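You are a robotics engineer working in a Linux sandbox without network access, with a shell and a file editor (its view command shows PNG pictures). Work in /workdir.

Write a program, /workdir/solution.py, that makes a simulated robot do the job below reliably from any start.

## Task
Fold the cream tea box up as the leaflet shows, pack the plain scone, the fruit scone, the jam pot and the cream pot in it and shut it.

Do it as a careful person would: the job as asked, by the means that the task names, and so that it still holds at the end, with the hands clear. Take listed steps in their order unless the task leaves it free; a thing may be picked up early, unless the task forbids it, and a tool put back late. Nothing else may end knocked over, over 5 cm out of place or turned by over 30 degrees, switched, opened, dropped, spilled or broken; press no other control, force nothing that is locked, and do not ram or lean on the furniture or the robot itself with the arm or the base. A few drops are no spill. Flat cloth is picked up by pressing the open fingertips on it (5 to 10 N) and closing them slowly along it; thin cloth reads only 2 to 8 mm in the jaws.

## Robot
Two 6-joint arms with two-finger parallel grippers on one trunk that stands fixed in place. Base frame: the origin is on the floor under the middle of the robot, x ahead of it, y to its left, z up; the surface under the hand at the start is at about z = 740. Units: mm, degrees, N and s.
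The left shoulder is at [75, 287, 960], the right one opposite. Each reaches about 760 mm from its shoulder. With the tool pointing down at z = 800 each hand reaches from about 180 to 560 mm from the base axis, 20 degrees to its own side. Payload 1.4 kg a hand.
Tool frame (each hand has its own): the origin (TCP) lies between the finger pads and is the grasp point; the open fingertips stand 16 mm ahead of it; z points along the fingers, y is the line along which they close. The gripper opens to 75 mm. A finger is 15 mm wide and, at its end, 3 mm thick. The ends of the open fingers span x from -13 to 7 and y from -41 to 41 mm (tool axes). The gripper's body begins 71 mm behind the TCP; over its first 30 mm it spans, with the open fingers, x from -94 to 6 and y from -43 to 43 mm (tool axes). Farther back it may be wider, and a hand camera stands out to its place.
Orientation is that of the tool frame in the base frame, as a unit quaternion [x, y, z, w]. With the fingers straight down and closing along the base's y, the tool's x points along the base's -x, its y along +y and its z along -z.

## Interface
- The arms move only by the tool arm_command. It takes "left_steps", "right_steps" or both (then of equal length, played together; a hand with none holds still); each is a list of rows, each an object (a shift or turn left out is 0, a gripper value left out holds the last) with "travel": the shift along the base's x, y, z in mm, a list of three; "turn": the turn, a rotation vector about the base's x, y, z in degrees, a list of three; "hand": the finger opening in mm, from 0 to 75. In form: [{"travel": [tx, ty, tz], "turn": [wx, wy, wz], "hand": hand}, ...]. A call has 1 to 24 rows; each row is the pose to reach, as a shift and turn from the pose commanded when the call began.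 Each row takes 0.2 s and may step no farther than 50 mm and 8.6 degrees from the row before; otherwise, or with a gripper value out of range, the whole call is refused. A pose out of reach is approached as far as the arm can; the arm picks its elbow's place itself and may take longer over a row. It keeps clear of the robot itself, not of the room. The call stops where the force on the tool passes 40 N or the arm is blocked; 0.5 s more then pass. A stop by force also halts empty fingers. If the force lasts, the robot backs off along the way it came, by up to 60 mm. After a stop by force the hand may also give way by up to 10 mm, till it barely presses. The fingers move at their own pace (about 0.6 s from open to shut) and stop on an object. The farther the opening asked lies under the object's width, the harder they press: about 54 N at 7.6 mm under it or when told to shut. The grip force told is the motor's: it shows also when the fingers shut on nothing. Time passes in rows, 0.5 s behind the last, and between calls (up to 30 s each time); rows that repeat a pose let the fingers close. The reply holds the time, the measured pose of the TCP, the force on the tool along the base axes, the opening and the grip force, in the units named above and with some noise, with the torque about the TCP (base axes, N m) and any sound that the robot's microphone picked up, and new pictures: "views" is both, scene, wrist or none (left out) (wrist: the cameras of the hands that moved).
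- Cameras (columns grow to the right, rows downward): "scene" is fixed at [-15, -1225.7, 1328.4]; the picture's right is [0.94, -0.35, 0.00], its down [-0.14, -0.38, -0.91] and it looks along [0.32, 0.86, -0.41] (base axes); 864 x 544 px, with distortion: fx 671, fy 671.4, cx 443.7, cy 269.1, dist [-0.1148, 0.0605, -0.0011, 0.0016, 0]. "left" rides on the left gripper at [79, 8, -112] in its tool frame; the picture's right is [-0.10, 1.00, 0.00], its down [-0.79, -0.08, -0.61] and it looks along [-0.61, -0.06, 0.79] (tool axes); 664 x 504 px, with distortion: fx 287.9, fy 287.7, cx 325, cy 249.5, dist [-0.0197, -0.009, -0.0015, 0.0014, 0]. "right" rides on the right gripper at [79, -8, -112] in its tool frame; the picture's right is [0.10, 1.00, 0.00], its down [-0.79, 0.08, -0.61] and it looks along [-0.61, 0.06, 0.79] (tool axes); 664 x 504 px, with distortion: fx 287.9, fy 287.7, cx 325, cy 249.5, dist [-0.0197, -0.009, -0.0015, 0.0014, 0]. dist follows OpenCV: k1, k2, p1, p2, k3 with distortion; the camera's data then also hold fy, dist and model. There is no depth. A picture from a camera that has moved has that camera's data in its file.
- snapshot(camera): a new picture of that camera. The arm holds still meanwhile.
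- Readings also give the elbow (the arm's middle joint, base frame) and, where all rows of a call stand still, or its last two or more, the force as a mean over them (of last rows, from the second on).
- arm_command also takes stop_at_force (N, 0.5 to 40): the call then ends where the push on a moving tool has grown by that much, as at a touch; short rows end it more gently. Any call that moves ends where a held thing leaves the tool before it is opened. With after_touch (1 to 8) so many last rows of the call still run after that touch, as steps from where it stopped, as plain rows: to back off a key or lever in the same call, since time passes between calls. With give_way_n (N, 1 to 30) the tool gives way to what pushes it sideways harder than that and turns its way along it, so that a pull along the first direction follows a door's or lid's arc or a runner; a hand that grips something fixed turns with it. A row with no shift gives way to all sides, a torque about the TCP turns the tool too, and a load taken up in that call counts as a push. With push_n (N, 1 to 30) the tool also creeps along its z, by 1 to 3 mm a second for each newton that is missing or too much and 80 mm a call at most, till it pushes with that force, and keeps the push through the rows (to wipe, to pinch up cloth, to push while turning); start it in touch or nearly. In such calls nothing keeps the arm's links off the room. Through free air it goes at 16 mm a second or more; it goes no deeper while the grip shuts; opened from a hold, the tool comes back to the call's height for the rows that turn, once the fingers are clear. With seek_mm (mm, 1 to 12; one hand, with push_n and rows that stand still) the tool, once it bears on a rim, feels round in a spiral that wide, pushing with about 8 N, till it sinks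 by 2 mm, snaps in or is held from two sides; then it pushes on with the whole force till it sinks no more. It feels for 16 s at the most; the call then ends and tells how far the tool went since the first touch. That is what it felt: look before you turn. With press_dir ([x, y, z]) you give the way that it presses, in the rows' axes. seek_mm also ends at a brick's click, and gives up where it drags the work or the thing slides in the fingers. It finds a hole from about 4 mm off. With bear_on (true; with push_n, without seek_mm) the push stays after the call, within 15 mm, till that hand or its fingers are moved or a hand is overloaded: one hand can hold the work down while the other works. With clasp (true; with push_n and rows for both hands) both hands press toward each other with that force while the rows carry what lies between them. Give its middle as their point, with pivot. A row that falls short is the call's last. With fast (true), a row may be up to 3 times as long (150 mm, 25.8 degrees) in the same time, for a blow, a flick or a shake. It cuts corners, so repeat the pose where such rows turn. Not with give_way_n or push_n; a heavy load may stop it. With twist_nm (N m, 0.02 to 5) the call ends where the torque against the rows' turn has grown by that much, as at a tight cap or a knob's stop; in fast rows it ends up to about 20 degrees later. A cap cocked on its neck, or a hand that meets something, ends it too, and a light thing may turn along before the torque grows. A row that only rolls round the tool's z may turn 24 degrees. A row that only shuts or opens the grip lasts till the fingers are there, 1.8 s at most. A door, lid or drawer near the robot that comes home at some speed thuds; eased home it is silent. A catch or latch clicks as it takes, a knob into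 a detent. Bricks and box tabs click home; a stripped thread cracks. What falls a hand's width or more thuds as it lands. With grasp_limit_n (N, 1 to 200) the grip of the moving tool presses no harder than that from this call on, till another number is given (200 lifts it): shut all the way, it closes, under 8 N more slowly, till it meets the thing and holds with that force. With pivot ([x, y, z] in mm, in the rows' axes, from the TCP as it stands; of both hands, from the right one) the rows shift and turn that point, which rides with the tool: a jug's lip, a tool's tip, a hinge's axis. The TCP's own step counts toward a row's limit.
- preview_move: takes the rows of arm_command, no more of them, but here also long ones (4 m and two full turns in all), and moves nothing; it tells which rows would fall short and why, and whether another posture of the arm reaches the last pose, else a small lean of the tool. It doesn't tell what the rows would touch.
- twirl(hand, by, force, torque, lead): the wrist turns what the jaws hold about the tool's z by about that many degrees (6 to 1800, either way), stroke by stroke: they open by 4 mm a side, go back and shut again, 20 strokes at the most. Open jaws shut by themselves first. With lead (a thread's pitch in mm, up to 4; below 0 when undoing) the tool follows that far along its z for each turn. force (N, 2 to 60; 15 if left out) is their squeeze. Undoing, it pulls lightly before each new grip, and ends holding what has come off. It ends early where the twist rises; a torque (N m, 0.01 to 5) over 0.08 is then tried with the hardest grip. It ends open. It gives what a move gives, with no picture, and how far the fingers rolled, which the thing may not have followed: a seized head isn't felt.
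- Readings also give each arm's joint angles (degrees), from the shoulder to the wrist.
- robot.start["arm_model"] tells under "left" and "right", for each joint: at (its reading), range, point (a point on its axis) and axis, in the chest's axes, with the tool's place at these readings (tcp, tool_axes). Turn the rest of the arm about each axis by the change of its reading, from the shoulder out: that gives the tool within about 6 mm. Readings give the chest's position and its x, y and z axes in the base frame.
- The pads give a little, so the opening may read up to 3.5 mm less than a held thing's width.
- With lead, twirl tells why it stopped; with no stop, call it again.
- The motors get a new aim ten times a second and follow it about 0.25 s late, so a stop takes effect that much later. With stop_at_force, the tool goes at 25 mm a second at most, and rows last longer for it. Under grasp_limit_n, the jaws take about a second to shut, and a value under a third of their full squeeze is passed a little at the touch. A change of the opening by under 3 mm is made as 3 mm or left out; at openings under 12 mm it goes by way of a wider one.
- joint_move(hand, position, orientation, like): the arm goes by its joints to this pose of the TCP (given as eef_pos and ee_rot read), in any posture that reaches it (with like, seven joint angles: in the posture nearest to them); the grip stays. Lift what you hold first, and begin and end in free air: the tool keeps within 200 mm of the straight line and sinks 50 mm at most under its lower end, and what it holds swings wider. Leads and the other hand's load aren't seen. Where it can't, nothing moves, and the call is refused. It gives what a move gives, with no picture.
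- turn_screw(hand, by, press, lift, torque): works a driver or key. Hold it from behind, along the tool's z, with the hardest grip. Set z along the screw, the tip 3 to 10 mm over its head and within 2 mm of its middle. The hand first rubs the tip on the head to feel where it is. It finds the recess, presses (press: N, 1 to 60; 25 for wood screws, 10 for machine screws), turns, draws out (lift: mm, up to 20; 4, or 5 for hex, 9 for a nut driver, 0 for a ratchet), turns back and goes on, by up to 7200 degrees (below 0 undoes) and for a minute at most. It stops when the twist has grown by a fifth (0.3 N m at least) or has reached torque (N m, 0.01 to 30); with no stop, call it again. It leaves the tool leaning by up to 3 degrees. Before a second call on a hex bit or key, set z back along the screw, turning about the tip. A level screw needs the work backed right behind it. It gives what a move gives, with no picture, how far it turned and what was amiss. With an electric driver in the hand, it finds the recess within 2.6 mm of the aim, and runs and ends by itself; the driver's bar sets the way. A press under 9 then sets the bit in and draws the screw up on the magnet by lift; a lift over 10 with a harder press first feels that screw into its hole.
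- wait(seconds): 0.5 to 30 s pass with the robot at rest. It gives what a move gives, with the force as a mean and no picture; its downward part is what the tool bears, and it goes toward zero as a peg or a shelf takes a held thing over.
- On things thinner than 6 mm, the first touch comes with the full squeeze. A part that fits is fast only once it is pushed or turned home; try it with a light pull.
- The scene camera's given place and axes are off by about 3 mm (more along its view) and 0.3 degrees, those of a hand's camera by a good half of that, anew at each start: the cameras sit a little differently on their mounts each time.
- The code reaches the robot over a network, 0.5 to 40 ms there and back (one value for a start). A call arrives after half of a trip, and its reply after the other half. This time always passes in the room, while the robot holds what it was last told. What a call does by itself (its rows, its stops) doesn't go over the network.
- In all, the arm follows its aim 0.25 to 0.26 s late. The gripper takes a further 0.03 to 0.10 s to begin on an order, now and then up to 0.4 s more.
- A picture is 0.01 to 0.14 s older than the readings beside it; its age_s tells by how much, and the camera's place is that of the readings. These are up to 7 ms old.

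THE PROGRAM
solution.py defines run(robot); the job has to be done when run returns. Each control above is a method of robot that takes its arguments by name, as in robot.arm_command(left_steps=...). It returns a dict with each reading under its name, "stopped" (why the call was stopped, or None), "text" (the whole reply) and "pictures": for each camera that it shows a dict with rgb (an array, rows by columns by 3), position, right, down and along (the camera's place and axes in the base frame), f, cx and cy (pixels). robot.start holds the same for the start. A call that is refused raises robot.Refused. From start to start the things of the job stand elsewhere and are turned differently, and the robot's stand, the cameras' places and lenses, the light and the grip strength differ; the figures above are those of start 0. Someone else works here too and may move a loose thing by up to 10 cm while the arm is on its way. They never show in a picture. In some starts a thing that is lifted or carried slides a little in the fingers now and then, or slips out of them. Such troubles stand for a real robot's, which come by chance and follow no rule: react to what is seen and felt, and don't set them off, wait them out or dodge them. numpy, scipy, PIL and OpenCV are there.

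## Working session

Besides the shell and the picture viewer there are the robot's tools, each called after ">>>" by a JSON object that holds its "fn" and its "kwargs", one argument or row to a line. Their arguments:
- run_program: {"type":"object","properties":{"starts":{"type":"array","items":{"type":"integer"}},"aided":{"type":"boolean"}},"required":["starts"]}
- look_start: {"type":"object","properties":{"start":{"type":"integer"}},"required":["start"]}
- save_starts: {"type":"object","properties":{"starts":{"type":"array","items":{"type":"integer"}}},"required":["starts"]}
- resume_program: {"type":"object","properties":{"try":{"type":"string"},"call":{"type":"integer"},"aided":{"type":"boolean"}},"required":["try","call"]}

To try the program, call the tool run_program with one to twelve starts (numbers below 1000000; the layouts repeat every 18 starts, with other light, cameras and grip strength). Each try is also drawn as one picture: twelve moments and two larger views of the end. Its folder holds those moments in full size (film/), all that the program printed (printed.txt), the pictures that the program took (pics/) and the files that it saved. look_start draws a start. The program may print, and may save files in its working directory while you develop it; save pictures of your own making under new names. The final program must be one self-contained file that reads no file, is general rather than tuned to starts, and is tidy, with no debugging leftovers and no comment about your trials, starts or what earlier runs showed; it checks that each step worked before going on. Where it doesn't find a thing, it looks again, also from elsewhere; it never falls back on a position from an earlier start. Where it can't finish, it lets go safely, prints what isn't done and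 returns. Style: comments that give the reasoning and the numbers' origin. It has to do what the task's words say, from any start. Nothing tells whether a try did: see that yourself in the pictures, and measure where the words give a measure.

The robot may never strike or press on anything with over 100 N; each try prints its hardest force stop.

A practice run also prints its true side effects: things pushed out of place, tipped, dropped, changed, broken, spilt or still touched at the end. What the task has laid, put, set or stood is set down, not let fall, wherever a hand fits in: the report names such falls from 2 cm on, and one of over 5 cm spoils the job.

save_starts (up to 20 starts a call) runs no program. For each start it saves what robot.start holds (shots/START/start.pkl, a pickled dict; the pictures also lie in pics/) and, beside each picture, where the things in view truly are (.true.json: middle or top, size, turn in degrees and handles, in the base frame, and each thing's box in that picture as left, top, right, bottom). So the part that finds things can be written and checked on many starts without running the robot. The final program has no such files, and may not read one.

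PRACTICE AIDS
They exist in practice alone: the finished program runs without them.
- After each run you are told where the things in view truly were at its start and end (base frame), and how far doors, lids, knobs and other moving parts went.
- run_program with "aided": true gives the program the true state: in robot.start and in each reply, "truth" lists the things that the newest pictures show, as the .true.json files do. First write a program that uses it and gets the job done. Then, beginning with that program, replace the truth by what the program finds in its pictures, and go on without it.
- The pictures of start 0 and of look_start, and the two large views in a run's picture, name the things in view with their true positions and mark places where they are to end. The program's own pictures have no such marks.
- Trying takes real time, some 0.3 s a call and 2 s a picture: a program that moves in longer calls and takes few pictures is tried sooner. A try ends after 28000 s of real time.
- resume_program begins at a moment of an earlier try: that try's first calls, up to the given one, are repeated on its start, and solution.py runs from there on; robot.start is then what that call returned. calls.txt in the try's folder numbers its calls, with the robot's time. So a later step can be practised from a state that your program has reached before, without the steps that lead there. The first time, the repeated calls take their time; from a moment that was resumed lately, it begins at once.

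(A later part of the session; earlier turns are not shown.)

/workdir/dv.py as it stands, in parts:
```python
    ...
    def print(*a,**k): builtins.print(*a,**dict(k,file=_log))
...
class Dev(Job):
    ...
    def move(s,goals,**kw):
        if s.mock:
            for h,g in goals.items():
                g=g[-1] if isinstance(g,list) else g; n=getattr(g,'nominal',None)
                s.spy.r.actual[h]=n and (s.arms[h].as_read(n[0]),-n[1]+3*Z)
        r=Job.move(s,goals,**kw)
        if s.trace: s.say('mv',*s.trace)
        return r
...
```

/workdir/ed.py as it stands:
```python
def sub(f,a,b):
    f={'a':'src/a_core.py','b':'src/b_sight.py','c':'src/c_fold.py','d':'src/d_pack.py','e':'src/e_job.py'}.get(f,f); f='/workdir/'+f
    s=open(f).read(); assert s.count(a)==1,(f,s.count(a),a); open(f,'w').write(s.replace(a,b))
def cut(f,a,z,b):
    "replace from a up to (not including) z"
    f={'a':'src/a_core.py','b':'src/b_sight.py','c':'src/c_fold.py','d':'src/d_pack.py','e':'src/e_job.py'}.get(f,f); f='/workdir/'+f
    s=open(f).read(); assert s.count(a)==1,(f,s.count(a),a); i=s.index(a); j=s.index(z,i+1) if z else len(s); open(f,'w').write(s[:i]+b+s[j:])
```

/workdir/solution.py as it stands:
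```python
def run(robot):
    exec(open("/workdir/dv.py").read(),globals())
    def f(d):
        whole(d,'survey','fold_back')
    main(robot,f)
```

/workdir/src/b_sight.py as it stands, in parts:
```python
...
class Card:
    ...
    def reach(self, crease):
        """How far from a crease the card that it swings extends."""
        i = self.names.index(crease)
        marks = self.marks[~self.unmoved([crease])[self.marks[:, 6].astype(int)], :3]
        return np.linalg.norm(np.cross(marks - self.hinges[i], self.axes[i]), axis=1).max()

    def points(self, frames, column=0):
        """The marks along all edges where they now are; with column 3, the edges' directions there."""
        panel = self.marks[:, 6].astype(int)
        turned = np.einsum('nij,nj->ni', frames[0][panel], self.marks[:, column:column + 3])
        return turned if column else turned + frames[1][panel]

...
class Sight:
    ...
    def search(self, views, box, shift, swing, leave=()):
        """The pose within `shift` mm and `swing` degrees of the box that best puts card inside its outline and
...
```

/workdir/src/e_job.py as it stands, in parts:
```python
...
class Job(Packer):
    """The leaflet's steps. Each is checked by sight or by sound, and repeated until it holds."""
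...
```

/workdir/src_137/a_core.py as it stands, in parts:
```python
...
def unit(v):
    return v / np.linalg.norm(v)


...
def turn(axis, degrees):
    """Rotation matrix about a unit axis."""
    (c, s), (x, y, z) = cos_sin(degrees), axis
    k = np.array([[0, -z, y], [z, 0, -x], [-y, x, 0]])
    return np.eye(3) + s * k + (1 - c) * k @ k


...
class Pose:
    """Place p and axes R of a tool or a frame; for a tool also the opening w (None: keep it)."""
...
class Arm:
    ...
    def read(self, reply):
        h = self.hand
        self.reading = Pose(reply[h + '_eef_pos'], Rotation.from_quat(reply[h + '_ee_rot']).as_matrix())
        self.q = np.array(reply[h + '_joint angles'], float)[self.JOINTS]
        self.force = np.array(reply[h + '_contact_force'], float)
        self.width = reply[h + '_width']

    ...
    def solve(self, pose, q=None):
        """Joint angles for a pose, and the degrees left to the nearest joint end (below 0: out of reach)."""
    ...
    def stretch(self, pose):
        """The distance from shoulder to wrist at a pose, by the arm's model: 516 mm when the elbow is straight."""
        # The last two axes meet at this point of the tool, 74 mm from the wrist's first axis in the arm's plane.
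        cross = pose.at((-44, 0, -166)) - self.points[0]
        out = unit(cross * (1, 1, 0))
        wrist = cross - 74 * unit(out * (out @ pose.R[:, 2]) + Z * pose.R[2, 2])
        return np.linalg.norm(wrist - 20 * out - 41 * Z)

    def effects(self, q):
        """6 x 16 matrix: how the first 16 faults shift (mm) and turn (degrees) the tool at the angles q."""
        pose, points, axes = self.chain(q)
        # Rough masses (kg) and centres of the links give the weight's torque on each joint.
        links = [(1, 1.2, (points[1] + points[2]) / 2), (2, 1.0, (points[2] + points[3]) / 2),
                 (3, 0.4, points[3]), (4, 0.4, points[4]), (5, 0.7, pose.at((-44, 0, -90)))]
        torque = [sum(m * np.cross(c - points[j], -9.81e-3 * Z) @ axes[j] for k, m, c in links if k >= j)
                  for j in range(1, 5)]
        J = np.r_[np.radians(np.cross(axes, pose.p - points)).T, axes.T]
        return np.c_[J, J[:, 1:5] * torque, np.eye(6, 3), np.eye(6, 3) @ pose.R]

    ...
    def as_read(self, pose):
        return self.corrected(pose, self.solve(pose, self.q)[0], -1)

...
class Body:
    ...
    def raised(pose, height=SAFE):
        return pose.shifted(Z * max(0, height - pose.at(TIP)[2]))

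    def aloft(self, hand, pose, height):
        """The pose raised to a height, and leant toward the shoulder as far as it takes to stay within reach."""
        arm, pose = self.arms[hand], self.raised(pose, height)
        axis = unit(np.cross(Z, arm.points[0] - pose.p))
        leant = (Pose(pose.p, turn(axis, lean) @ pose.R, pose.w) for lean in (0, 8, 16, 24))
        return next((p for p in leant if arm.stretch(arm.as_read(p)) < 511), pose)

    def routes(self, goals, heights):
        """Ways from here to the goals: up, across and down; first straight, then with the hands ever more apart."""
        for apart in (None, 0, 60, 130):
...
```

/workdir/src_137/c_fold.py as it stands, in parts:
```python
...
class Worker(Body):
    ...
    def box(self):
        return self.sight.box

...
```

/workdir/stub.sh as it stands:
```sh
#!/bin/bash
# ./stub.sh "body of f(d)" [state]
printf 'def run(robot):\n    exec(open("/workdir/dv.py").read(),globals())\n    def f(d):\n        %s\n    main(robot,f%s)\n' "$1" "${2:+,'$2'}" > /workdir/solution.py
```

View /tmp/s.png

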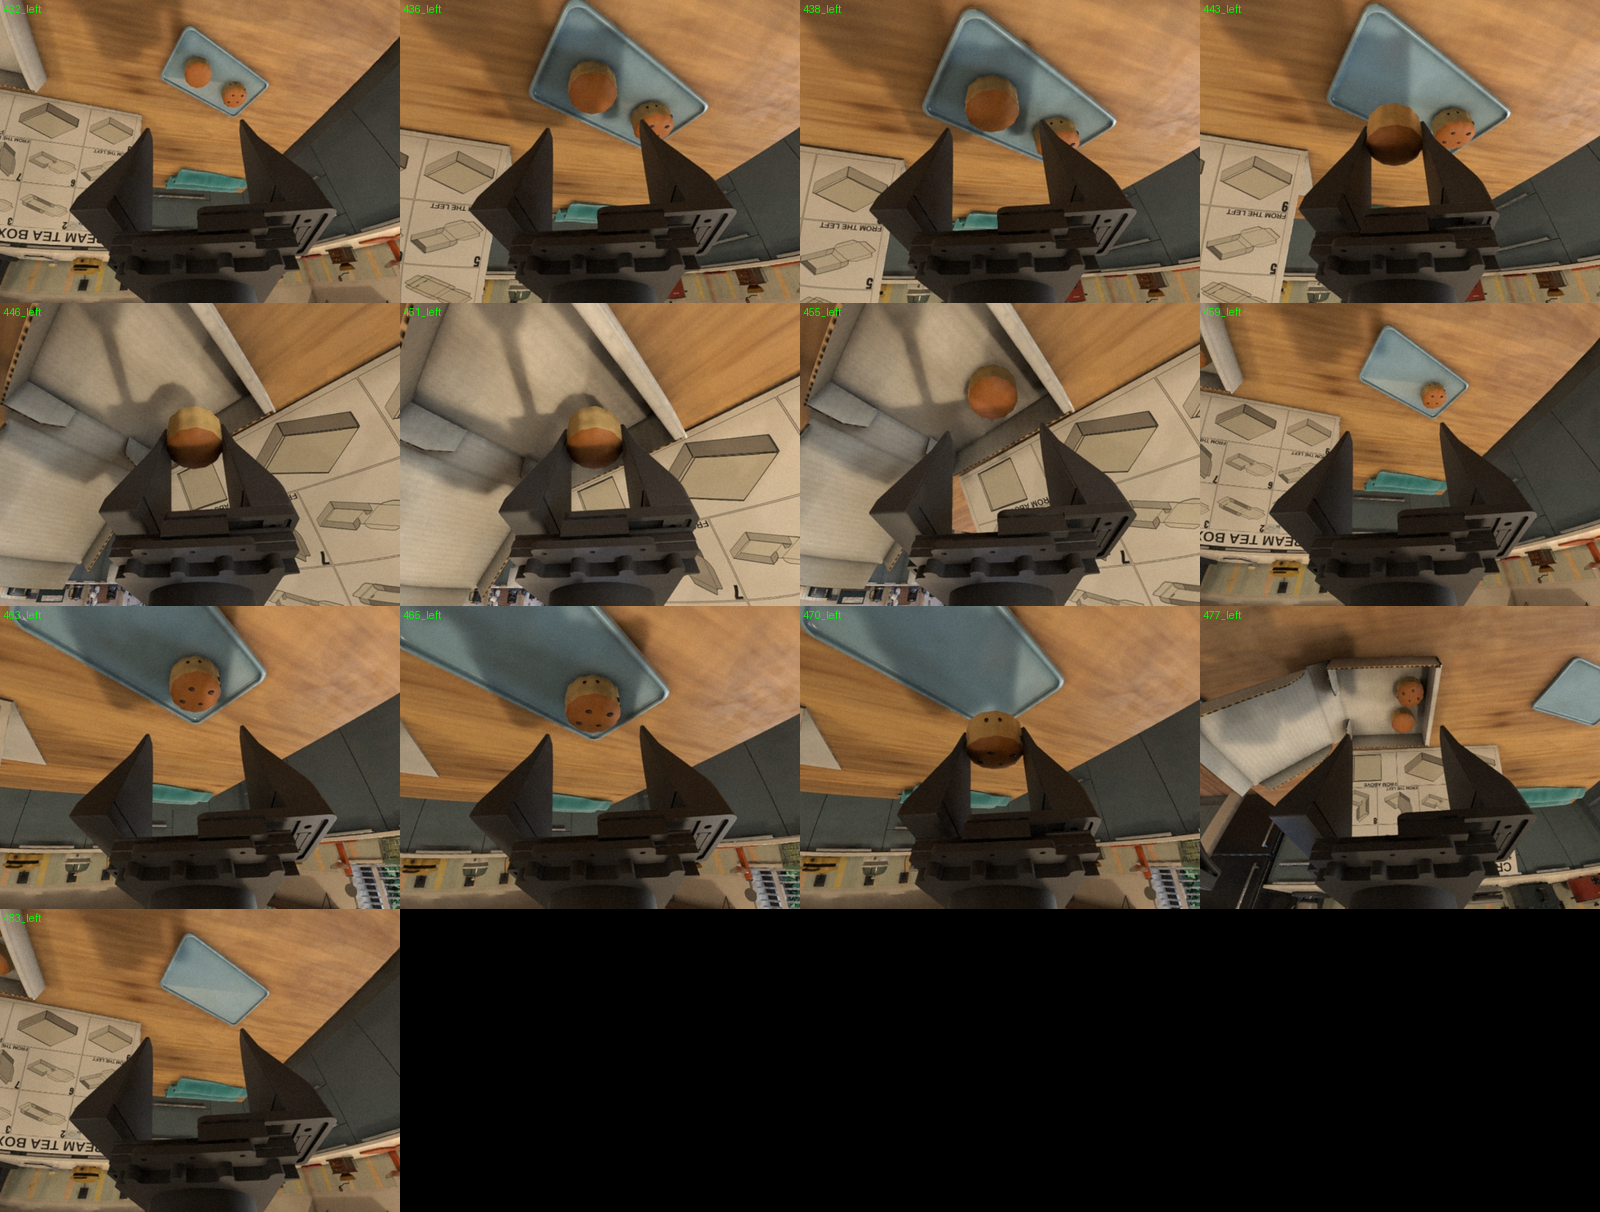

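```bash
cd /workdir && python3 - <<'E'
import glob,re
tot=0
for f in sorted(glob.glob('runs/1[0-3]*_start*/log.txt')+glob.glob('runs/09*_start*/log.txt')):
    L=[l.strip() for l in open(f)]; n=sum(' CARRY ' in l for l in L); tot+=n
    cur=None;out=[]
    for l in L:
        if ' CARRY ' in l: cur=l
        if re.search(r' (SHUT_LID|BEND|TIP) ',l): cur=None
        if cur and (' slid ' in l or 'left the tool' in l and not l.startswith('!') or ' bear z' in l): out.append(re.sub(r'\s+',' ',cur.split('CARRY')[1][:6]+' '+l)[:75])
    if out: print(f[5:-8],n,' ; '.join(out[:7]))
print(tot)
E
```

```text
090_start144 4  plain 384 bear z 79 w 43.5 [ 6. 6. -5.] tilt 0
090_start145 4  plain 387 bear z 79 w 42.2 [ 7. 5. -7.] tilt 0 ;  fruit 409 bear z 81 w 41.6 [ 7. 4. -6.] tilt 0 ;  jam p 433 bear z 79 w 38.9 [ 9. 1. -6.] tilt 0 ;  jam p 434 bear z 80 w 38.9 [ 7. 2. -7.] tilt 1 ;  jam p 435 bear z 223 w 38.9 [ 8. 3. -7.] tilt 1 ;  jam p 436 bear z 225 w 38.9 [ 5. 4. -10.] tilt 1 ;  cream 458 bear z 80 w 46.9 [ 7. 1. -9.] tilt 0
090_start148 3  jam p 514 bear z 78 w 38.9 [10. 1. -5.] tilt 0 ;  jam p 515 bear z 80 w 38.9 [ 9. 3. -6.] tilt 1 ;  jam p 516 bear z 222 w 38.9 [ 7. 3. -4.] tilt 1
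090_start149 4  plain 410 bear z 78 w 39.8 [ 0. 3. -18.] tilt 1 ;  plain 411 bear z 81 w 39.8 [ 1. -0. -19.] tilt 1 ;  plain 415 bear z 79 w 39.8 [ 0. 1. -19.] tilt 1 ;  plain 416 bear z 37 w 39.8 [ 0. 1. -19.] tilt 1 ;  jam p 462 bear z 224 w 38.1 [-4. 5. -3.] tilt 1
090_start150 4  plain 449 bear z 79 w 41.4 [ 8. 5. -4.] tilt 0 ;  plain 450 bear z 80 w 41.4 [ 7. -1. -4.] tilt 1 ;  plain 454 bear z 79 w 41.4 [ 7. -0. -5.] tilt 1 ;  plain 455 bear z 37 w 41.4 [ 8. 0. -5.] tilt 1 ;  plain 456 bear z 25 w 41.4 [ 7. 0. -6.] tilt 1 ;  fruit 471 bear z 78 w 42.3 [ 7. 5. -4.] tilt 0 ;  jam p 495 bear z 79 w 39.0 [12. -1. -6.] tilt 0
090_start151 4  plain 421 bear z 80 w 42.2 [ 7. 4. -5.] tilt 0 ;  fruit 443 bear z 78 w 42.5 [ 7. 7. -6.] tilt 0 ;  jam p 467 bear z 79 w 38.8 [ 8. 1. -6.] tilt 0 ;  jam p 468 bear z 80 w 38.8 [ 7. 2. -5.] tilt 1 ;  jam p 469 bear z 225 w 38.8 [ 7. 3. -6.] tilt 1 ;  cream 492 bear z 79 w 46.8 [ 8. 1. -7.] tilt 0 ;  cream 493 bear z 81 w 46.8 [ 8. 2. -8.] tilt 1
090_start154 4  jam p 452 bear z 80 w 38.6 [ 9. 1. -6.] tilt 0 ;  jam p 454 bear z 224 w 38.3 [ 7. 3. -5.] tilt 1 ;  cream 477 bear z 81 w 47.0 [ 8. 3. -8.] tilt 1 ;  cream 478 bear z 81 w 47.0 [ 6. 3. -8.] tilt 2 ;  cream 479 bear z 225 w 47.0 [ 7. 2. -7.] tilt 2
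090_start158 4  plain 400 bear z 79 w 40.3 [ 9. 5. -4.] tilt 0 ;  plain 401 bear z 80 w 40.3 [ 6. -3. -4.] tilt 1 ;  fruit 422 bear z 79 w 42.2 [ 8. 5. -5.] tilt 1 ;  jam p 446 bear z 79 w 38.9 [12. -0. -5.] tilt 0 ;  jam p 447 bear z 78 w 38.9 [10. 1. -7.] tilt 1 ;  jam p 448 bear z 222 w 38.9 [11. 2. -6.] tilt 1 ;  jam p 449 bear z 223 w 38.9 [ 7. 3. -7.] tilt 0
090_start160 4  plain 469 bear z 78 w 43.5 [ 7. 4. -4.] tilt 0 ;  fruit 491 bear z 79 w 43.5 [ 9. 3. -4.] tilt 0 ;  jam p 524 bear z 79 w 38.9 [ 9. 1. -6.] tilt 0 ;  jam p 525 bear z 78 w 38.9 [ 8. 1. -6.] tilt 1 ;  jam p 526 bear z 221 w 38.9 [ 8. 1. -5.] tilt 1
092_start146 4  jam p 529 bear z 78 w 38.9 [10. 2. -7.] tilt 1 ;  jam p 530 bear z 78 w 38.9 [11. 0. -7.] tilt 1 ;  jam p 531 bear z 223 w 38.9 [10. 1. -6.] tilt 1 ;  cream 557 bear z 78 w 46.9 [12. 3. -6.] tilt 0 ;  cream 558 bear z 79 w 46.9 [10. 1. -7.] tilt 1 ;  cream 559 bear z 223 w 46.9 [ 9. 2. -6.] tilt 0
092_start148 4  jam p 501 bear z 79 w 38.9 [12. 2. -6.] tilt 0 ;  jam p 502 bear z 79 w 38.9 [ 8. 2. -5.] tilt 1 ;  jam p 503 bear z 222 w 38.9 [ 9. 3. -5.] tilt 1 ;  cream 526 bear z 79 w 46.9 [11. 3. -8.] tilt 0 ;  cream 527 bear z 79 w 46.9 [ 9. 3. -8.] tilt 1 ;  cream 528 bear z 221 w 46.9 [ 9. 2. -7.] tilt 1 ;  cream 536 bear z 27 w 46.9 [ 6. 2. -10.] tilt 1
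092_start149 4  jam p 469 bear z 224 w 38.1 [-6. 6. -3.] tilt 2 ;  jam p 470 bear z 82 w 38.1 [-5. 5. -3.] tilt 1 ;  jam p 474 bear z 81 w 38.1 [-6. 5. -4.] tilt 1 ;  jam p 475 bear z 38 w 38.1 [-5. 5. -3.] tilt 1 ;  jam p 476 bear z 25 w 38.1 [-5. 4. -3.] tilt 1
092_start152 4  jam p 532 bear z 76 w 39.2 [ 9. -3. -5.] tilt 0 ;  jam p 533 bear z 79 w 39.2 [11. -0. -8.] tilt 1 ;  jam p 534 bear z 219 w 39.2 [10. 1. -6.] tilt 1 ;  jam p 536 bear z 79 w 39.2 [ 8. 1. -8.] tilt 1 ;  jam p 540 bear z 79 w 39.2 [ 8. 1. -9.] tilt 1 ;  jam p 541 bear z 36 w 39.2 [ 8. 0. -9.] tilt 1 ;  jam p 542 bear z 26 w 39.2 [ 8. -0. -8.] tilt 1
092_start153 4  plain 425 bear z 79 w 39.5 [ 10. -1. -16.] tilt 0 ;  plain 426 bear z 82 w 39.5 [ 5. -3. -16.] tilt 1 ;  plain 430 bear z 82 w 39.5 [ 5. -3. -17.] tilt 1 ;  plain 431 bear z 38 w 39.5 [ 5. -2. -16.] tilt 1 ;  plain 432 bear z 27 w 34.2 [ 4. -2. -9.] tilt 0 ;  fruit 447 bear z 78 w 43.1 [10. 0. -6.] tilt 0
092_start155 4  plain 463 bear z 79 w 43.8 [ 7. 5. -5.] tilt 1 ;  jam p 513 bear z 79 w 38.7 [ 8. 2. -6.] tilt 0 ;  jam p 514 bear z 79 w 38.7 [ 7. 2. -6.] tilt 1
092_start161 4  jam p 528 bear z 79 w 38.7 [ 7. -1. -5.] tilt 0 ;  cream 553 bear z 80 w 46.6 [ 7. -2. -7.] tilt 0
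092_start164 4  jam p 542 bear z 77 w 39.1 [11. 4. -6.] tilt 0 ;  jam p 543 bear z 79 w 39.1 [11. -1. -6.] tilt 1 ;  jam p 544 bear z 221 w 39.1 [11. 1. -5.] tilt 0 ;  cream 567 bear z 79 w 47.0 [11. 2. -7.] tilt 0 ;  cream 568 bear z 78 w 47.0 [10. 0. -7.] tilt 1 ;  cream 569 bear z 222 w 47.0 [ 9. 1. -7.] tilt 0
092_start168 4  plain 514 bear z 79 w 38.2 [ 7. 4. -17.] tilt 1 ;  plain 515 bear z 79 w 38.1 [ 7. 1. -18.] tilt 0 ;  plain 519 bear z 79 w 38.1 [ 7. 1. -18.] tilt 0 ;  plain 520 bear z 37 w 38.0 [ 5. 0. -19.] tilt 0 ;  fruit 536 bear z 78 w 42.2 [ 5. 6. -4.] tilt 0 ;  jam p 560 bear z 79 w 39.0 [12. 1. -5.] tilt 0 ;  jam p 561 bear z 80 w 39.0 [10. 3. -6.] tilt 1
093_start153 2  plain 425 bear z 79 w 39.5 [ 10. 0. -15.] tilt 1 ;  plain 426 bear z 83 w 39.5 [ 5. -3. -16.] tilt 1 ;  plain 430 bear z 82 w 39.5 [ 5. -3. -16.] tilt 1 ;  plain 431 bear z 41 w 39.5 [ 5. -2. -15.] tilt 1 ;  fruit 448 bear z 79 w 40.0 [10. -1. -6.] tilt 0
094_start153 4  plain 424 bear z 79 w 43.4 [10. 2. -5.] tilt 0 ;  fruit 447 bear z 80 w 42.8 [10. 1. -7.] tilt 0
094_start159 4  plain 461 bear z 81 w 41.6 [ 8. 4. -6.] tilt 1 ;  fruit 484 bear z 78 w 42.2 [ 9. 3. -5.] tilt 0
094_start163 4  plain 416 bear z 80 w 41.4 [ 8. 3. -8.] tilt 2 ;  fruit 439 bear z 81 w 41.4 [ 7. 3. -8.] tilt 1 ;  jam p 464 bear z 79 w 38.9 [10. -1. -7.] tilt 0 ;  jam p 465 bear z 80 w 38.9 [ 9. 3. -7.] tilt 1 ;  jam p 466 bear z 224 w 38.9 [ 9. 4. -7.] tilt 1 ;  jam p 467 bear z 224 w 38.9 [ 5. 6. -9.] tilt 1 ;  jam p 468 bear z 82 w 38.9 [ 6. 4. -9.] tilt 1
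094_start166 4  jam p 545 bear z 79 w 38.8 [11. 3. -6.] tilt 0 ;  jam p 546 bear z 81 w 38.8 [ 8. 2. -6.] tilt 1 ;  jam p 547 bear z 222 w 38.8 [ 8. 2. -5.] tilt 1 ;  cream 571 bear z 79 w 46.8 [12. 1. -6.] tilt 0 ;  cream 572 bear z 78 w 46.8 [11. 2. -7.] tilt 0 ;  cream 573 bear z 222 w 46.8 [11. 4. -5.] tilt 0 ;  cream 575 bear z 81 w 46.8 [ 6. 3. -8.] tilt 1
094_start169 4  plain 450 bear z 78 w 40.5 [ 7. 4. -5.] tilt 0 ;  fruit 473 bear z 78 w 42.2 [ 6. 6. -5.] tilt 0 ;  jam p 498 bear z 80 w 38.9 [ 8. -1. -6.] tilt 0 ;  jam p 499 bear z 80 w 38.9 [ 7. 1. -6.] tilt 0 ;  jam p 500 bear z 222 w 38.9 [ 7. 1. -6.] tilt 0 ;  cream 524 bear z 79 w 46.9 [ 8. 1. -7.] tilt 0
094_start170 4  plain 486 bear z 79 w 41.0 [ 7. -2. -5.] tilt 0 ;  jam p 537 bear z 74 w 39.1 [ 9. -2. -5.] tilt 1 ;  jam p 538 bear z 76 w 39.1 [11. 1. -7.] tilt 1 ;  jam p 539 bear z 219 w 39.1 [11. 1. -6.] tilt 1 ;  jam p 540 bear z 221 w 39.1 [ 6. 3. -8.] tilt 1 ;  jam p 541 bear z 79 w 39.1 [ 8. 1. -9.] tilt 1 ;  jam p 545 bear z 79 w 39.1 [ 8. 1. -9.] tilt 1
094_start172 4  jam p 472 bear z 80 w 38.4 [ 9. -0. -6.] tilt 0 ;  cream 498 bear z 82 w 46.7 [ 8. 2. -8.] tilt 0
094_start175 4  jam p 500 bear z 80 w 38.8 [ 7. 1. -5.] tilt 0
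094_start176 4  jam p 472 bear z 79 w 38.8 [10. -1. -6.] tilt 0 ;  jam p 473 bear z 79 w 38.8 [ 8. 3. -7.] tilt 1 ;  jam p 474 bear z 224 w 38.8 [ 8. 3. -7.] tilt 1 ;  jam p 475 bear z 222 w 38.8 [ 2. 1. -14.] tilt 2 ;  jam p 476 bear z 81 w 38.8 [ 6. 3. -8.] tilt 1 ;  jam p 481 bear z 40 w 38.8 [ 7. 2. -7.] tilt 1
095_start182 4  plain 451 bear z 77 w 42.2 [ 8. 3. -4.] tilt 0 ;  plain 452 bear z 80 w 42.2 [ 7. -6. -5.] tilt 1 ;  plain 456 bear z 79 w 42.2 [ 7. -5. -5.] tilt 1 ;  plain 457 bear z 39 w 42.2 [ 7. -4. -5.] tilt 1 ;  fruit 478 bear z 77 w 42.2 [ 6. -5. -6.] tilt 1 ;  jam p 502 bear z 80 w 38.8 [ 8. 2. -7.] tilt 0 ;  jam p 503 bear z 81 w 38.8 [ 7. -1. -7.] tilt 1
095_start184 5  jam p 585 bear z 78 w 39.1 [ 9. 2. -5.] tilt 0 ;  jam p 587 bear z 222 w 39.1 [ 7. 1. -5.] tilt 0 ;  cream 611 bear z 80 w 23.9 [ 4. -4. -61.] tilt 0 ;  cream pack the cream pot: stopped in row 5 (right hand): the held thing le ;  cream 625 bear z 79 w 46.8 [12. 0. -7.] tilt 0 ;  cream 626 bear z 79 w 46.8 [11. 2. -8.] tilt 0 ;  cream 627 bear z 221 w 46.8 [12. 2. -6.] tilt 0
095_start185 4  jam p 448 bear z 224 w 38.2 [-6. 4. -5.] tilt 1 ;  cream 474 bear z 226 w 46.3 [-7. 4. -6.] tilt 1
095_start186 4  fruit 421 bear z 80 w 42.2 [ 6. 4. -6.] tilt 0 ;  jam p 446 bear z 80 w 38.9 [ 9. -0. -5.] tilt 0 ;  jam p 447 bear z 80 w 38.9 [ 7. 2. -6.] tilt 1 ;  jam p 448 bear z 223 w 38.9 [ 7. 2. -5.] tilt 1 ;  cream 472 bear z 79 w 46.9 [11. -0. -7.] tilt 0 ;  cream 473 bear z 81 w 46.9 [10. 2. -8.] tilt 1 ;  cream 474 bear z 223 w 46.9 [11. 2. -8.] tilt 0
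095_start187 4  plain 465 bear z 78 w 42.2 [ 6. 4. -3.] tilt 0 ;  fruit 488 bear z 78 w 42.5 [ 7. 4. -4.] tilt 0 ;  jam p 513 bear z 80 w 39.1 [ 7. -1. -5.] tilt 0 ;  jam p 514 bear z 81 w 39.1 [ 7. 1. -6.] tilt 0 ;  jam p 515 bear z 222 w 39.1 [ 7. 1. -4.] tilt 1
095_start188 4  plain 461 bear z 77 w 43.6 [ 8. 1. -6.] tilt 0 ;  fruit 494 bear z 80 w 39.3 [ 4. -2. -15.] tilt 2 ;  fruit 498 bear z 79 w 39.3 [ 5. -2. -14.] tilt 2 ;  fruit 499 bear z 40 w 39.3 [ 5. -1. -15.] tilt 2 ;  jam p 518 bear z 77 w 38.9 [ 9. -3. -6.] tilt 0 ;  jam p 519 bear z 77 w 38.9 [11. 1. -9.] tilt 1 ;  jam p 520 bear z 219 w 38.9 [11. 1. -7.] tilt 1
095_start189 4  plain 437 bear z 78 w 41.7 [-70. 38. -58.] tilt 0 ;  plain 438 bear z 80 w 41.7 [ 59. 340. -60.] tilt 0 ;  plain 442 bear z 81 w 41.7 [ 58. 339. -61.] tilt 0 ;  plain 443 bear z 42 w 41.7 [ 57. 336. -22.] tilt 0 ;  fruit 469 bear z 80 w 41.3 [ -41. -337. -62.] tilt 0 ;  fruit 470 bear z 79 w 41.3 [ 74. 0. -61.] tilt 0 ;  fruit 474 bear z 79 w 41.3 [ 74. -0. -61.] tilt 0
095_start191 4  jam p 500 bear z 78 w 38.9 [ 8. -0. -6.] tilt 0 ;  cream 526 bear z 78 w 46.9 [ 8. 1. -6.] tilt 0 ;  cream 527 bear z 80 w 46.9 [ 8. 0. -8.] tilt 1 ;  cream 528 bear z 221 w 46.9 [ 7. 0. -6.] tilt 0
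095_start192 4  jam p 509 bear z 80 w 38.7 [ 9. -1. -5.] tilt 0 ;  jam p 510 bear z 80 w 38.9 [ 7. 3. -6.] tilt 1 ;  jam p 511 bear z 222 w 38.9 [ 8. 3. -5.] tilt 1 ;  cream 535 bear z 79 w 47.1 [10. -5. -7.] tilt 0 ;  cream 536 bear z 80 w 47.1 [10. 3. -8.] tilt 1 ;  cream 537 bear z 222 w 47.1 [10. 5. -8.] tilt 1 ;  cream 538 bear z 223 w 47.1 [ 5. 5. -12.] tilt 1
095_start195 4  plain 403 bear z 79 w 41.5 [ 7. 3. -5.] tilt 1 ;  fruit 426 bear z 79 w 43.4 [ 7. 3. -5.] tilt 0
095_start196 4  jam p 490 bear z 220 w 38.8 [ 6. 2. -3.] tilt 0
098_start168 3  plain 516 bear z 80 w 43.3 [ -4. -8. -62.] tilt 0 ;  plain pack the plain scone: stopped in row 12 (left hand): the held thing  ;  plain 537 bear z 58 w 44.9 [ 5. 2. -40.] tilt 0 ;  plain pack the plain scone: stopped in row 4 (left hand): the held thing l
099_start153 1  plain 426 bear z 78 w 43.4 [10. 0. -5.] tilt 0
100_start168 4  jam p 562 bear z 79 w 38.7 [ 9. 0. -5.] tilt 0 ;  jam p 563 bear z 79 w 38.7 [ 8. 3. -5.] tilt 0 ;  jam p 564 bear z 223 w 38.7 [ 8. 4. -5.] tilt 0 ;  cream 588 bear z 78 w 46.8 [11. 3. -6.] tilt 0 ;  cream 589 bear z 80 w 46.8 [10. 2. -7.] tilt 0 ;  cream 590 bear z 223 w 46.8 [10. 3. -8.] tilt 0 ;  cream 591 bear z 224 w 46.8 [ 4. 5. -10.] tilt 1
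102_start198 4  fruit 418 bear z 79 w 43.7 [ 7. 4. -6.] tilt 0
102_start199 4  plain 421 bear z 78 w 42.0 [ 9. 5. -4.] tilt 1 ;  fruit 443 bear z 79 w 40.5 [ 9. 5. -8.] tilt 1 ;  jam p 468 bear z 78 w 39.0 [ 8. -0. -6.] tilt 0 ;  jam p 469 bear z 80 w 39.0 [ 7. 2. -7.] tilt 1 ;  jam p 470 bear z 222 w 39.0 [ 7. 3. -6.] tilt 1 ;  cream 493 bear z 80 w 46.8 [ 7. 0. -7.] tilt 0 ;  cream 494 bear z 80 w 46.8 [ 7. 2. -8.] tilt 0
102_start200 4  jam p 502 bear z 79 w 38.9 [10. 3. -6.] tilt 0 ;  jam p 503 bear z 78 w 38.9 [11. 0. -7.] tilt 0 ;  jam p 504 bear z 221 w 38.9 [10. 0. -6.] tilt 0 ;  cream 527 bear z 78 w 46.9 [12. 2. -7.] tilt 0 ;  cream 528 bear z 79 w 46.9 [10. 1. -7.] tilt 1 ;  cream 529 bear z 221 w 46.9 [10. 0. -6.] tilt 0
102_start202 4  cream 582 bear z 78 w 46.8 [11. -1. -8.] tilt 0 ;  cream 583 bear z 80 w 46.8 [ 9. 1. -9.] tilt 1 ;  cream 584 bear z 223 w 46.8 [ 9. 1. -8.] tilt 0 ;  cream 586 bear z 82 w 46.8 [ 5. 0. -11.] tilt 1 ;  cream 590 bear z 82 w 46.8 [ 6. -0. -11.] tilt 1 ;  cream 591 bear z 40 w 46.8 [ 7. -1. -11.] tilt 1
102_start203 4  fruit 431 bear z 76 w 40.8 [ 2. 4. -16.] tilt 0 ;  fruit 432 bear z 77 w 40.8 [ 1. -1. -17.] tilt 0 ;  fruit 436 bear z 78 w 40.8 [ 2. -0. -17.] tilt 0 ;  fruit 437 bear z 39 w 40.8 [ 2. 0. -18.] tilt 0
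102_start205 4  plain 451 bear z 80 w 42.5 [ 6. 5. -5.] tilt 0 ;  fruit 474 bear z 80 w 43.0 [ 6. 4. -10.] tilt 2
102_start208 4  fruit 400 bear z 79 w 40.9 [ 1. 3. -17.] tilt 0 ;  fruit 401 bear z 81 w 40.9 [ 2. -1. -17.] tilt 0 ;  fruit 405 bear z 81 w 40.9 [ 2. -0. -17.] tilt 0 ;  fruit 406 bear z 41 w 40.9 [ 2. 1. -18.] tilt 0 ;  jam p 425 bear z 79 w 38.6 [10. 1. -6.] tilt 0 ;  jam p 426 bear z 80 w 38.6 [ 6. 4. -5.] tilt 1 ;  jam p 427 bear z 224 w 38.6 [ 7. 4. -4.] tilt 1
102_start209 4  plain 453 bear z 79 w 43.8 [ 6. 4. -5.] tilt 0 ;  jam p 500 bear z 78 w 38.9 [11. 1. -6.] tilt 0 ;  jam p 501 bear z 78 w 38.9 [ 9. 1. -6.] tilt 1 ;  jam p 502 bear z 222 w 38.9 [ 9. 2. -5.] tilt 0 ;  cream 525 bear z 79 w 46.9 [ 9. 1. -8.] tilt 0 ;  cream 526 bear z 81 w 46.9 [ 9. 0. -9.] tilt 1 ;  cream 527 bear z 223 w 46.9 [ 8. 1. -7.] tilt 1
102_start211 4  jam p 440 bear z 80 w 38.9 [ 7. -1. -7.] tilt 0
102_start212 4  plain 422 bear z 78 w 43.0 [ 5. 4. -17.] tilt 1 ;  plain 423 bear z 79 w 43.0 [ 4. 0. -17.] tilt 0 ;  plain 427 bear z 79 w 43.0 [ 4. 0. -17.] tilt 0 ;  plain 428 bear z 39 w 43.0 [ 3. 1. -17.] tilt 0 ;  jam p 469 bear z 76 w 38.9 [ 7. -0. -4.] tilt 0
102_start213 6  plain 459 bear z 80 w 40.7 [ 3. 1. -22.] tilt 2 ;  plain 460 bear z 80 w 40.7 [ 1. 0. -21.] tilt 1 ;  plain 464 bear z 80 w 40.7 [ 1. 3. -21.] tilt 1 ;  plain 465 bear z 41 w 13.0 [ 22. -15. -27.] tilt 1 ;  plain pack the plain scone: stopped in row 3 (left hand): the held thing l ;  fruit 487 bear z 78 w 42.5 [ 8. 4. -5.] tilt 0
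102_start215 14  plain 467 bear z 78 w 38.9 [ 5. 1. -25.] tilt 0 ;  plain 468 bear z 80 w 38.9 [ 4. -2. -25.] tilt 3 ;  plain 472 bear z 80 w 38.9 [ 4. -1. -25.] tilt 10 ;  plain 473 bear z 41 w 38.9 [ 3. 0. -26.] tilt 1 ;  jam p 541 bear z 79 w 33.8 [26. -2. -6.] tilt 0 ;  jam p 542 bear z 85 w 33.8 [27. -5. -4.] tilt 4 ;  jam p 543 bear z 223 w 33.8 [26. -4. -6.] tilt 0
104_start215 2  plain 468 bear z 71 w 31.7 [ 6. 0. -51.] tilt 0 ;  plain pack the plain scone: stopped in row 5 (left hand): the held thing l
107_start216 5  plain 395 bear z 80 w 43.6 [ 6. 5. -4.] tilt 0 ;  fruit 425 bear z 81 w 43.9 [ 7. 4. -5.] tilt 0 ;  cream 485 bear z 201 w 28.7 [ 33. -38. -187.] tilt 0 ;  cream pack the cream pot: stopped in row 6 (right hand): the held thing le
107_start217 4  plain 399 bear z 80 w 42.2 [ 6. 4. -5.] tilt 0 ;  jam p 454 bear z 81 w 38.8 [ 9. -1. -7.] tilt 1 ;  jam p 456 bear z 86 w 38.8 [ 8. 2. -8.] tilt 1 ;  jam p 457 bear z 226 w 38.8 [ 8. 2. -8.] tilt 1 ;  jam p 458 bear z 228 w 38.8 [ 4. 5. -11.] tilt 1 ;  jam p 459 bear z 88 w 38.8 [ 6. 2. -10.] tilt 1 ;  jam p 463 bear z 88 w 38.8 [ 6. 3. -10.] tilt 1
107_start218 4  fruit 486 bear z 80 w 43.2 [ 7. -4. -5.] tilt 1 ;  fruit 490 bear z 81 w 43.2 [ 6. -4. -6.] tilt 1 ;  jam p 512 bear z 81 w 39.2 [10. 3. -5.] tilt 0 ;  jam p 514 bear z 84 w 39.2 [10. -0. -6.] tilt 1 ;  jam p 515 bear z 223 w 39.2 [10. 1. -4.] tilt 1 ;  cream 547 bear z 79 w 47.2 [10. 3. -5.] tilt 0 ;  cream 549 bear z 83 w 47.2 [ 9. 0. -7.] tilt 1
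107_start220 4  jam p 501 bear z 80 w 38.9 [10. 3. -7.] tilt 0 ;  jam p 503 bear z 82 w 38.9 [ 8. 1. -8.] tilt 1 ;  jam p 504 bear z 225 w 38.9 [ 8. 2. -7.] tilt 1 ;  cream 530 bear z 81 w 47.0 [12. 1. -6.] tilt 0 ;  cream 532 bear z 82 w 47.0 [11. 2. -7.] tilt 1 ;  cream 533 bear z 223 w 47.0 [11. 3. -7.] tilt 1 ;  cream 534 bear z 224 w 47.0 [ 6. 5. -9.] tilt 1
107_start221 4  jam p 459 bear z 225 w 38.2 [-6. 3. -4.] tilt 1
107_start222 4  fruit 424 bear z 82 w 43.5 [ 8. 3. -5.] tilt 0 ;  jam p 452 bear z 81 w 38.7 [ 8. 0. -6.] tilt 0 ;  jam p 454 bear z 86 w 39.0 [ 7. 1. -7.] tilt 0 ;  jam p 455 bear z 225 w 38.7 [ 7. 2. -6.] tilt 0 ;  cream 481 bear z 80 w 46.8 [12. 2. -8.] tilt 0 ;  cream 483 bear z 83 w 46.8 [12. 1. -9.] tilt 1 ;  cream 484 bear z 229 w 46.8 [11. 1. -9.] tilt 1
107_start223 4  plain 424 bear z 80 w 42.2 [ 7. 4. -4.] tilt 0 ;  fruit 451 bear z 79 w 41.2 [ 6. 5. -4.] tilt 0 ;  jam p 486 bear z 224 w 39.0 [ 7. 2. -4.] tilt 0
113_start225 4  plain 385 bear z 83 w 41.1 [10. 1. -7.] tilt 0 ;  fruit 411 bear z 82 w 40.5 [ 9. -0. -7.] tilt 0 ;  fruit 416 slid 6 true 8 w 40.5 40.5 ;  fruit 417 bear z 89 w 40.5 [ 4. -1. -13.] tilt 1 ;  fruit 418 bear z 55 w 40.5 [ 4. -1. -13.] tilt 1 ;  fruit 419 slid 8 true 8 w 40.5 40.5
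113_start227 4  jam p 509 bear z 81 w 38.9 [10. 2. -7.] tilt 0 ;  jam p 511 bear z 86 w 38.9 [ 9. 4. -8.] tilt 0 ;  jam p 512 bear z 215 w 38.9 [ 9. 3. -7.] tilt 0 ;  jam p 514 bear z 86 w 38.9 [ 5. 5. -8.] tilt 1 ;  cream 538 bear z 82 w 47.0 [11. 4. -7.] tilt 0 ;  cream 540 bear z 84 w 47.0 [10. 2. -8.] tilt 1 ;  cream 541 bear z 214 w 47.0 [10. 4. -8.] tilt 0
113_start228 4  jam p 401 bear z 80 w 38.9 [ 8. -1. -5.] tilt 0 ;  jam p 403 bear z 82 w 38.9 [ 7. 3. -6.] tilt 0 ;  jam p 404 bear z 216 w 38.9 [ 7. 2. -6.] tilt 0 ;  cream 430 bear z 80 w 46.8 [11. -1. -6.] tilt 0 ;  cream 432 bear z 82 w 46.8 [10. 3. -8.] tilt 1 ;  cream 433 bear z 216 w 46.8 [10. 3. -9.] tilt 1 ;  cream 434 bear z 217 w 46.8 [ 4. 4. -11.] tilt 1
113_start229 4  jam p 393 bear z 81 w 38.9 [10. -1. -5.] tilt 0 ;  jam p 395 bear z 82 w 38.9 [ 8. 3. -6.] tilt 0 ;  jam p 396 bear z 214 w 38.9 [ 8. 2. -5.] tilt 0
118_start230 4  fruit 421 bear z 81 w 43.2 [ 8. 1. -5.] tilt 0 ;  jam p 451 bear z 82 w 38.7 [ 7. 1. -10.] tilt 3 ;  jam p 452 bear z 209 w 38.7 [ 6. 0. -10.] tilt 3 ;  jam p 459 bear z 52 w 38.7 [ 6. 1. -9.] tilt 3
118_start232 4  plain 353 bear z 81 w 42.2 [ 6. 3. -5.] tilt 0 ;  jam p 408 bear z 80 w 38.9 [ 9. 1. -5.] tilt 0 ;  jam p 410 bear z 81 w 38.9 [ 9. 3. -6.] tilt 1 ;  jam p 411 bear z 213 w 38.9 [ 7. 3. -6.] tilt 1 ;  cream 437 bear z 81 w 46.9 [ 8. 1. -6.] tilt 0 ;  cream 439 bear z 82 w 46.9 [ 8. 2. -7.] tilt 0
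118_start235 4  fruit 359 bear z 81 w 43.4 [ 7. 3. -5.] tilt 0 ;  jam p 387 bear z 81 w 39.0 [10. -0. -6.] tilt 0 ;  jam p 389 bear z 84 w 39.0 [ 8. 3. -8.] tilt 1 ;  jam p 390 bear z 217 w 39.0 [ 8. 3. -8.] tilt 1 ;  jam p 396 bear z 85 w 39.0 [ 6. 2. -9.] tilt 1 ;  cream 416 bear z 81 w 46.8 [10. 1. -7.] tilt 0 ;  cream 418 bear z 84 w 46.8 [ 8. 2. -9.] tilt 1
118_start236 4  jam p 440 slid 6 true 2 w 38.8 38.8
118_start242 4  jam p 440 slid 5 true 0 w 39.0 39.0 ;  jam p 441 bear z 86 w 38.9 [ 8. 0. -11.] tilt 1 ;  jam p 442 bear z 221 w 38.9 [ 7. -0. -11.] tilt 1 ;  jam p 443 bear z 219 w 38.7 [ 2. 1. -13.] tilt 3 ;  jam p 444 bear z 88 w 38.7 [ 4. 0. -14.] tilt 3 ;  jam p 447 slid 8 true 8 w 38.7 39.0 ;  jam p 448 bear z 89 w 38.7 [ 5. -0. -13.] tilt 3
119_start238 4  jam p 437 bear z 81 w 38.9 [11. 2. -5.] tilt 0 ;  jam p 439 bear z 81 w 38.9 [ 8. 1. -6.] tilt 1 ;  jam p 440 bear z 217 w 38.9 [ 8. 1. -5.] tilt 1 ;  cream 466 bear z 80 w 46.9 [12. 3. -6.] tilt 0 ;  cream 468 bear z 84 w 46.9 [10. 1. -9.] tilt 1 ;  cream 469 bear z 219 w 46.9 [11. 2. -8.] tilt 1 ;  cream 471 bear z 84 w 46.9 [ 6. 1. -11.] tilt 1
119_start240 4  cream 443 bear z 81 w 46.8 [ 9. -1. -7.] tilt 0 ;  cream 445 bear z 85 w 46.8 [ 8. 0. -9.] tilt 1 ;  cream 446 bear z 216 w 46.8 [ 8. 1. -8.] tilt 1 ;  cream 453 bear z 54 w 46.8 [ 6. 0. -11.] tilt 1
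119_start243 4  plain 352 bear z 81 w 42.2 [ 8. 2. -6.] tilt 0
125_start244 10  jam p 406 bear z 83 w 38.3 [ 7. -0. -26.] tilt 3 ;  jam p 407 slid 0 true 21 w 38.3 38.9 ;  jam p 408 bear z 83 w 38.3 [ 4. 1. -26.] tilt 3 ;  jam p 409 bear z 214 w 37.8 [ 5. 2. -27.] tilt 2 ;  jam p 410 bear z 214 w 37.8 [ 2. -1. -27.] tilt 2 ;  jam p 411 bear z 84 w 37.8 [ 3. -1. -27.] tilt 2 ;  jam p 414 slid 0 true 23 w 37.8 38.9
125_start245 4  jam p 439 bear z 82 w 38.8 [ 9. 1. -7.] tilt 0 ;  jam p 441 bear z 87 w 38.8 [ 7. 1. -8.] tilt 1 ;  cream 468 bear z 80 w 46.8 [10. 2. -7.] tilt 0 ;  cream 470 bear z 85 w 46.8 [ 8. 1. -9.] tilt 1 ;  cream 471 bear z 218 w 46.8 [ 9. 0. -9.] tilt 1 ;  cream 473 bear z 86 w 46.8 [ 6. -1. -11.] tilt 1 ;  cream 477 bear z 86 w 46.8 [ 6. -0. -11.] tilt 1
125_start246 4  jam p 421 bear z 79 w 38.9 [ 9. -1. -5.] tilt 0 ;  jam p 423 bear z 84 w 38.9 [ 8. 2. -6.] tilt 0 ;  jam p 424 bear z 219 w 38.9 [ 8. 2. -6.] tilt 0 ;  cream 450 bear z 79 w 46.9 [13. -1. -6.] tilt 0 ;  cream 452 bear z 81 w 46.9 [10. 2. -9.] tilt 1 ;  cream 453 bear z 221 w 46.9 [10. 3. -9.] tilt 1 ;  cream 454 bear z 220 w 46.9 [ 3. 4. -12.] tilt 1
125_start247 4  jam p 437 bear z 81 w 38.9 [ 9. -1. -6.] tilt 0
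125_start248 4  fruit 382 bear z 80 w 42.3 [ 7. 1. -3.] tilt 0 ;  jam p 410 bear z 80 w 39.0 [ 7. -2. -4.] tilt 0 ;  jam p 412 bear z 81 w 39.0 [ 8. 1. -6.] tilt 1 ;  jam p 420 bear z 53 w 39.0 [ 7. 2. -6.] tilt 0
125_start249 4  plain 351 bear z 83 w 40.1 [ 1. -0. -24.] tilt 1 ;  plain 352 bear z 54 w 40.1 [ 1. -0. -23.] tilt 1 ;  plain 353 slid 15 true 17 w 40.1 44.6
125_start250 4  jam p 443 bear z 79 w 38.7 [ 9. 2. -5.] tilt 0 ;  jam p 445 bear z 82 w 38.7 [ 7. 3. -7.] tilt 0 ;  cream 472 bear z 80 w 46.8 [ 9. 1. -6.] tilt 0 ;  cream 474 bear z 83 w 46.8 [ 7. 2. -7.] tilt 0 ;  cream 475 bear z 214 w 46.8 [ 6. 3. -6.] tilt 0
126_start244 5  jam p 405 bear z 83 w 28.8 [ 9. 3. -63.] tilt 0 ;  jam p pack the jam pot: stopped in row 6 (right hand): the held thing left ;  jam p 426 bear z 82 w 38.9 [ 9. -2. -7.] tilt 0 ;  jam p 429 bear z 237 w 38.8 [ 7. 1. -8.] tilt 3 ;  jam p 437 slid 5 true 6 w 38.8 38.9 ;  cream 455 bear z 81 w 46.9 [ 8. -0. -7.] tilt 0
127_start253 4  plain 331 bear z 80 w 42.5 [ 7. 3. -5.] tilt 0 ;  fruit 357 bear z 81 w 43.6 [ 8. 2. -5.] tilt 0 ;  jam p 385 bear z 80 w 38.7 [ 8. -1. -7.] tilt 0 ;  jam p 387 bear z 86 w 38.7 [ 7. 1. -9.] tilt 1 ;  jam p 388 bear z 239 w 38.7 [ 6. 3. -9.] tilt 1 ;  jam p 394 bear z 85 w 38.7 [ 6. 1. -11.] tilt 1 ;  cream 414 bear z 82 w 47.1 [ 7. 1. -7.] tilt 0
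127_start254 4  jam p 448 bear z 80 w 38.8 [ 7. -1. -5.] tilt 0 ;  jam p 450 bear z 83 w 38.8 [ 7. -2. -7.] tilt 1 ;  cream 486 bear z 81 w 46.8 [ 8. 0. -7.] tilt 0 ;  cream 488 bear z 84 w 46.8 [ 8. -0. -8.] tilt 1
127_start256 4  jam p 426 bear z 79 w 38.9 [11. 3. -6.] tilt 0 ;  jam p 428 bear z 84 w 38.9 [ 8. 2. -8.] tilt 1 ;  jam p 429 bear z 241 w 38.9 [ 8. 2. -8.] tilt 1 ;  cream 455 bear z 80 w 47.0 [12. 1. -6.] tilt 0 ;  cream 457 bear z 84 w 47.0 [10. 1. -9.] tilt 1 ;  cream 458 bear z 240 w 47.0 [11. 2. -8.] tilt 1 ;  cream 459 bear z 240 w 47.0 [ 7. 3. -9.] tilt 1
127_start257 4  cream 520 bear z 82 w 46.8 [ 7. 5. -8.] tilt 0
127_start258 4  cream 437 bear z 81 w 46.8 [ 9. -0. -8.] tilt 0 ;  cream 439 bear z 85 w 46.8 [ 8. 2. -9.] tilt 1 ;  cream 440 bear z 235 w 46.8 [ 7. 1. -8.] tilt 1 ;  cream 442 bear z 85 w 46.8 [ 5. 1. -11.] tilt 1
127_start259 4  fruit 469 bear z 79 w 42.2 [ 7. 1. -4.] tilt 0 ;  cream 605 bear z 83 w 46.9 [ 6. 6. -8.] tilt 0 ;  cream 609 bear z 243 w 46.9 [ 1. 7. -9.] tilt 1
127_start260 4  jam p 432 bear z 80 w 38.8 [11. -3. -3.] tilt 0 ;  jam p 434 bear z 80 w 38.8 [12. 1. -8.] tilt 1 ;  jam p 435 bear z 233 w 38.8 [12. 2. -7.] tilt 1 ;  jam p 436 bear z 234 w 38.8 [ 9. 2. -9.] tilt 1 ;  jam p 437 bear z 81 w 38.8 [11. -1. -8.] tilt 1 ;  jam p 441 bear z 81 w 38.8 [10. -0. -9.] tilt 1 ;  jam p 442 bear z 52 w 38.8 [11. -1. -9.] tilt 1
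136_start261 4  plain 355 bear z 81 w 44.5 [ 8. 1. -5.] tilt 0
136_start262 4  jam p 405 bear z 83 w 38.8 [ 9. 0. -6.] tilt 0 ;  cream 434 bear z 83 w 46.8 [ 7. 0. -7.] tilt 0
136_start263 4  jam p 451 bear z 82 w 38.9 [11. 0. -6.] tilt 0 ;  jam p 453 bear z 84 w 38.9 [ 8. 1. -8.] tilt 1 ;  jam p 454 bear z 238 w 38.9 [ 8. 1. -7.] tilt 1 ;  cream 483 bear z 81 w 46.8 [10. 2. -7.] tilt 0 ;  cream 485 bear z 85 w 46.8 [ 9. 1. -9.] tilt 1 ;  cream 486 bear z 239 w 46.8 [ 9. 1. -9.] tilt 1 ;  cream 488 bear z 85 w 46.8 [ 6. 0. -10.] tilt 1
136_start264 4  jam p 462 bear z 80 w 38.9 [11. -0. -5.] tilt 0 ;  jam p 464 bear z 82 w 38.9 [ 9. 2. -6.] tilt 0 ;  jam p 465 bear z 241 w 38.9 [ 9. 3. -6.] tilt 0 ;  jam p 471 bear z 84 w 38.9 [ 6. 1. -9.] tilt 0 ;  jam p 472 bear z 52 w 38.9 [ 6. 1. -9.] tilt 1 ;  cream 491 bear z 80 w 47.0 [15. -1. -7.] tilt 0 ;  cream 493 bear z 83 w 47.0 [ 11. 2. -10.] tilt 1
136_start265 4  jam p 405 bear z 83 w 38.6 [ 7. -0. -7.] tilt 0
136_start266 4  jam p 438 bear z 83 w 38.8 [ 7. 2. -11.] tilt 3 ;  jam p 441 bear z 82 w 38.8 [ 6. -0. -10.] tilt 3 ;  jam p 446 bear z 52 w 38.8 [ 7. -0. -10.] tilt 3
491
```

```bash
cd /workdir
python3 - <<'E'
exec(open('/workdir/ed.py').read())
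sub('a','''        """The pose raised to a height, and leant toward the shoulder as far as it takes to stay within reach."""
        arm, pose = self.arms[hand], self.raised(pose, height)
        axis = unit(np.cross(Z, arm.points[0] - pose.p))
        leant = (Pose(pose.p, turn(axis, lean) @ pose.R, pose.w) for lean in (0, 8, 16, 24))
        return next((p for p in leant if arm.stretch(arm.as_read(p)) < 511), pose)
''','''        """The pose raised to a height, and leant toward the shoulder as far as it takes to stay within reach."""
        arm, high = self.arms[hand], self.raised(pose, height)
        if high.p[2] == pose.p[2]:
            return pose
        axis = unit(np.cross(Z, arm.points[0] - pose.p))
        leant = (Pose(high.p, turn(axis, lean) @ pose.R, pose.w) for lean in (0, 6, 12, 18, 24))
        return next((p for p in leant if arm.at_ease(arm.as_read(p))), high)
''')
sub('a','''    def effects(self, q):''','''    def at_ease(self, pose):
        """Whether the elbow is still bent at a pose, and no joint is near its end."""
        return self.stretch(pose) < 511 and self.solve(pose, self.q)[1] > 4

    def effects(self, q):''')
sub('dv.py','''        r=Job.move(s,goals,**kw)
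''','''        f=sys._getframe(1); who=[]
        while f and len(who)<4:
            if f.f_code.co_filename.startswith('/workdir/src') and f.f_code.co_name not in('lead','bear','<lambda>','act','work'): who.append(f'{f.f_code.co_name}:{f.f_lineno}')
            f=f.f_back
        P=lambda p:(p.p,p.R,p.w)
        e=dict(n=s.spy.n,who=who,now={h:P(a.command) for h,a in s.arms.items()},w={h:a.width for h,a in s.arms.items()},q={h:a.q for h,a in s.arms.items()},box=(s.box.p,s.box.yaw),
               path={h:[P(s.arms[h].as_read(p)) for p in (g if isinstance(g,list) else [g])] for h,g in goals.items()})
        try: r=Job.move(s,goals,**kw)
        finally:
            e['end']={h:(a.q,a.force) for h,a in s.arms.items()}
            with open(s.dir+'/moves.pkl','ab') as o: pickle.dump(e,o)
''')
E
./stub.sh "whole(d)"
```

```text
(no output)
```

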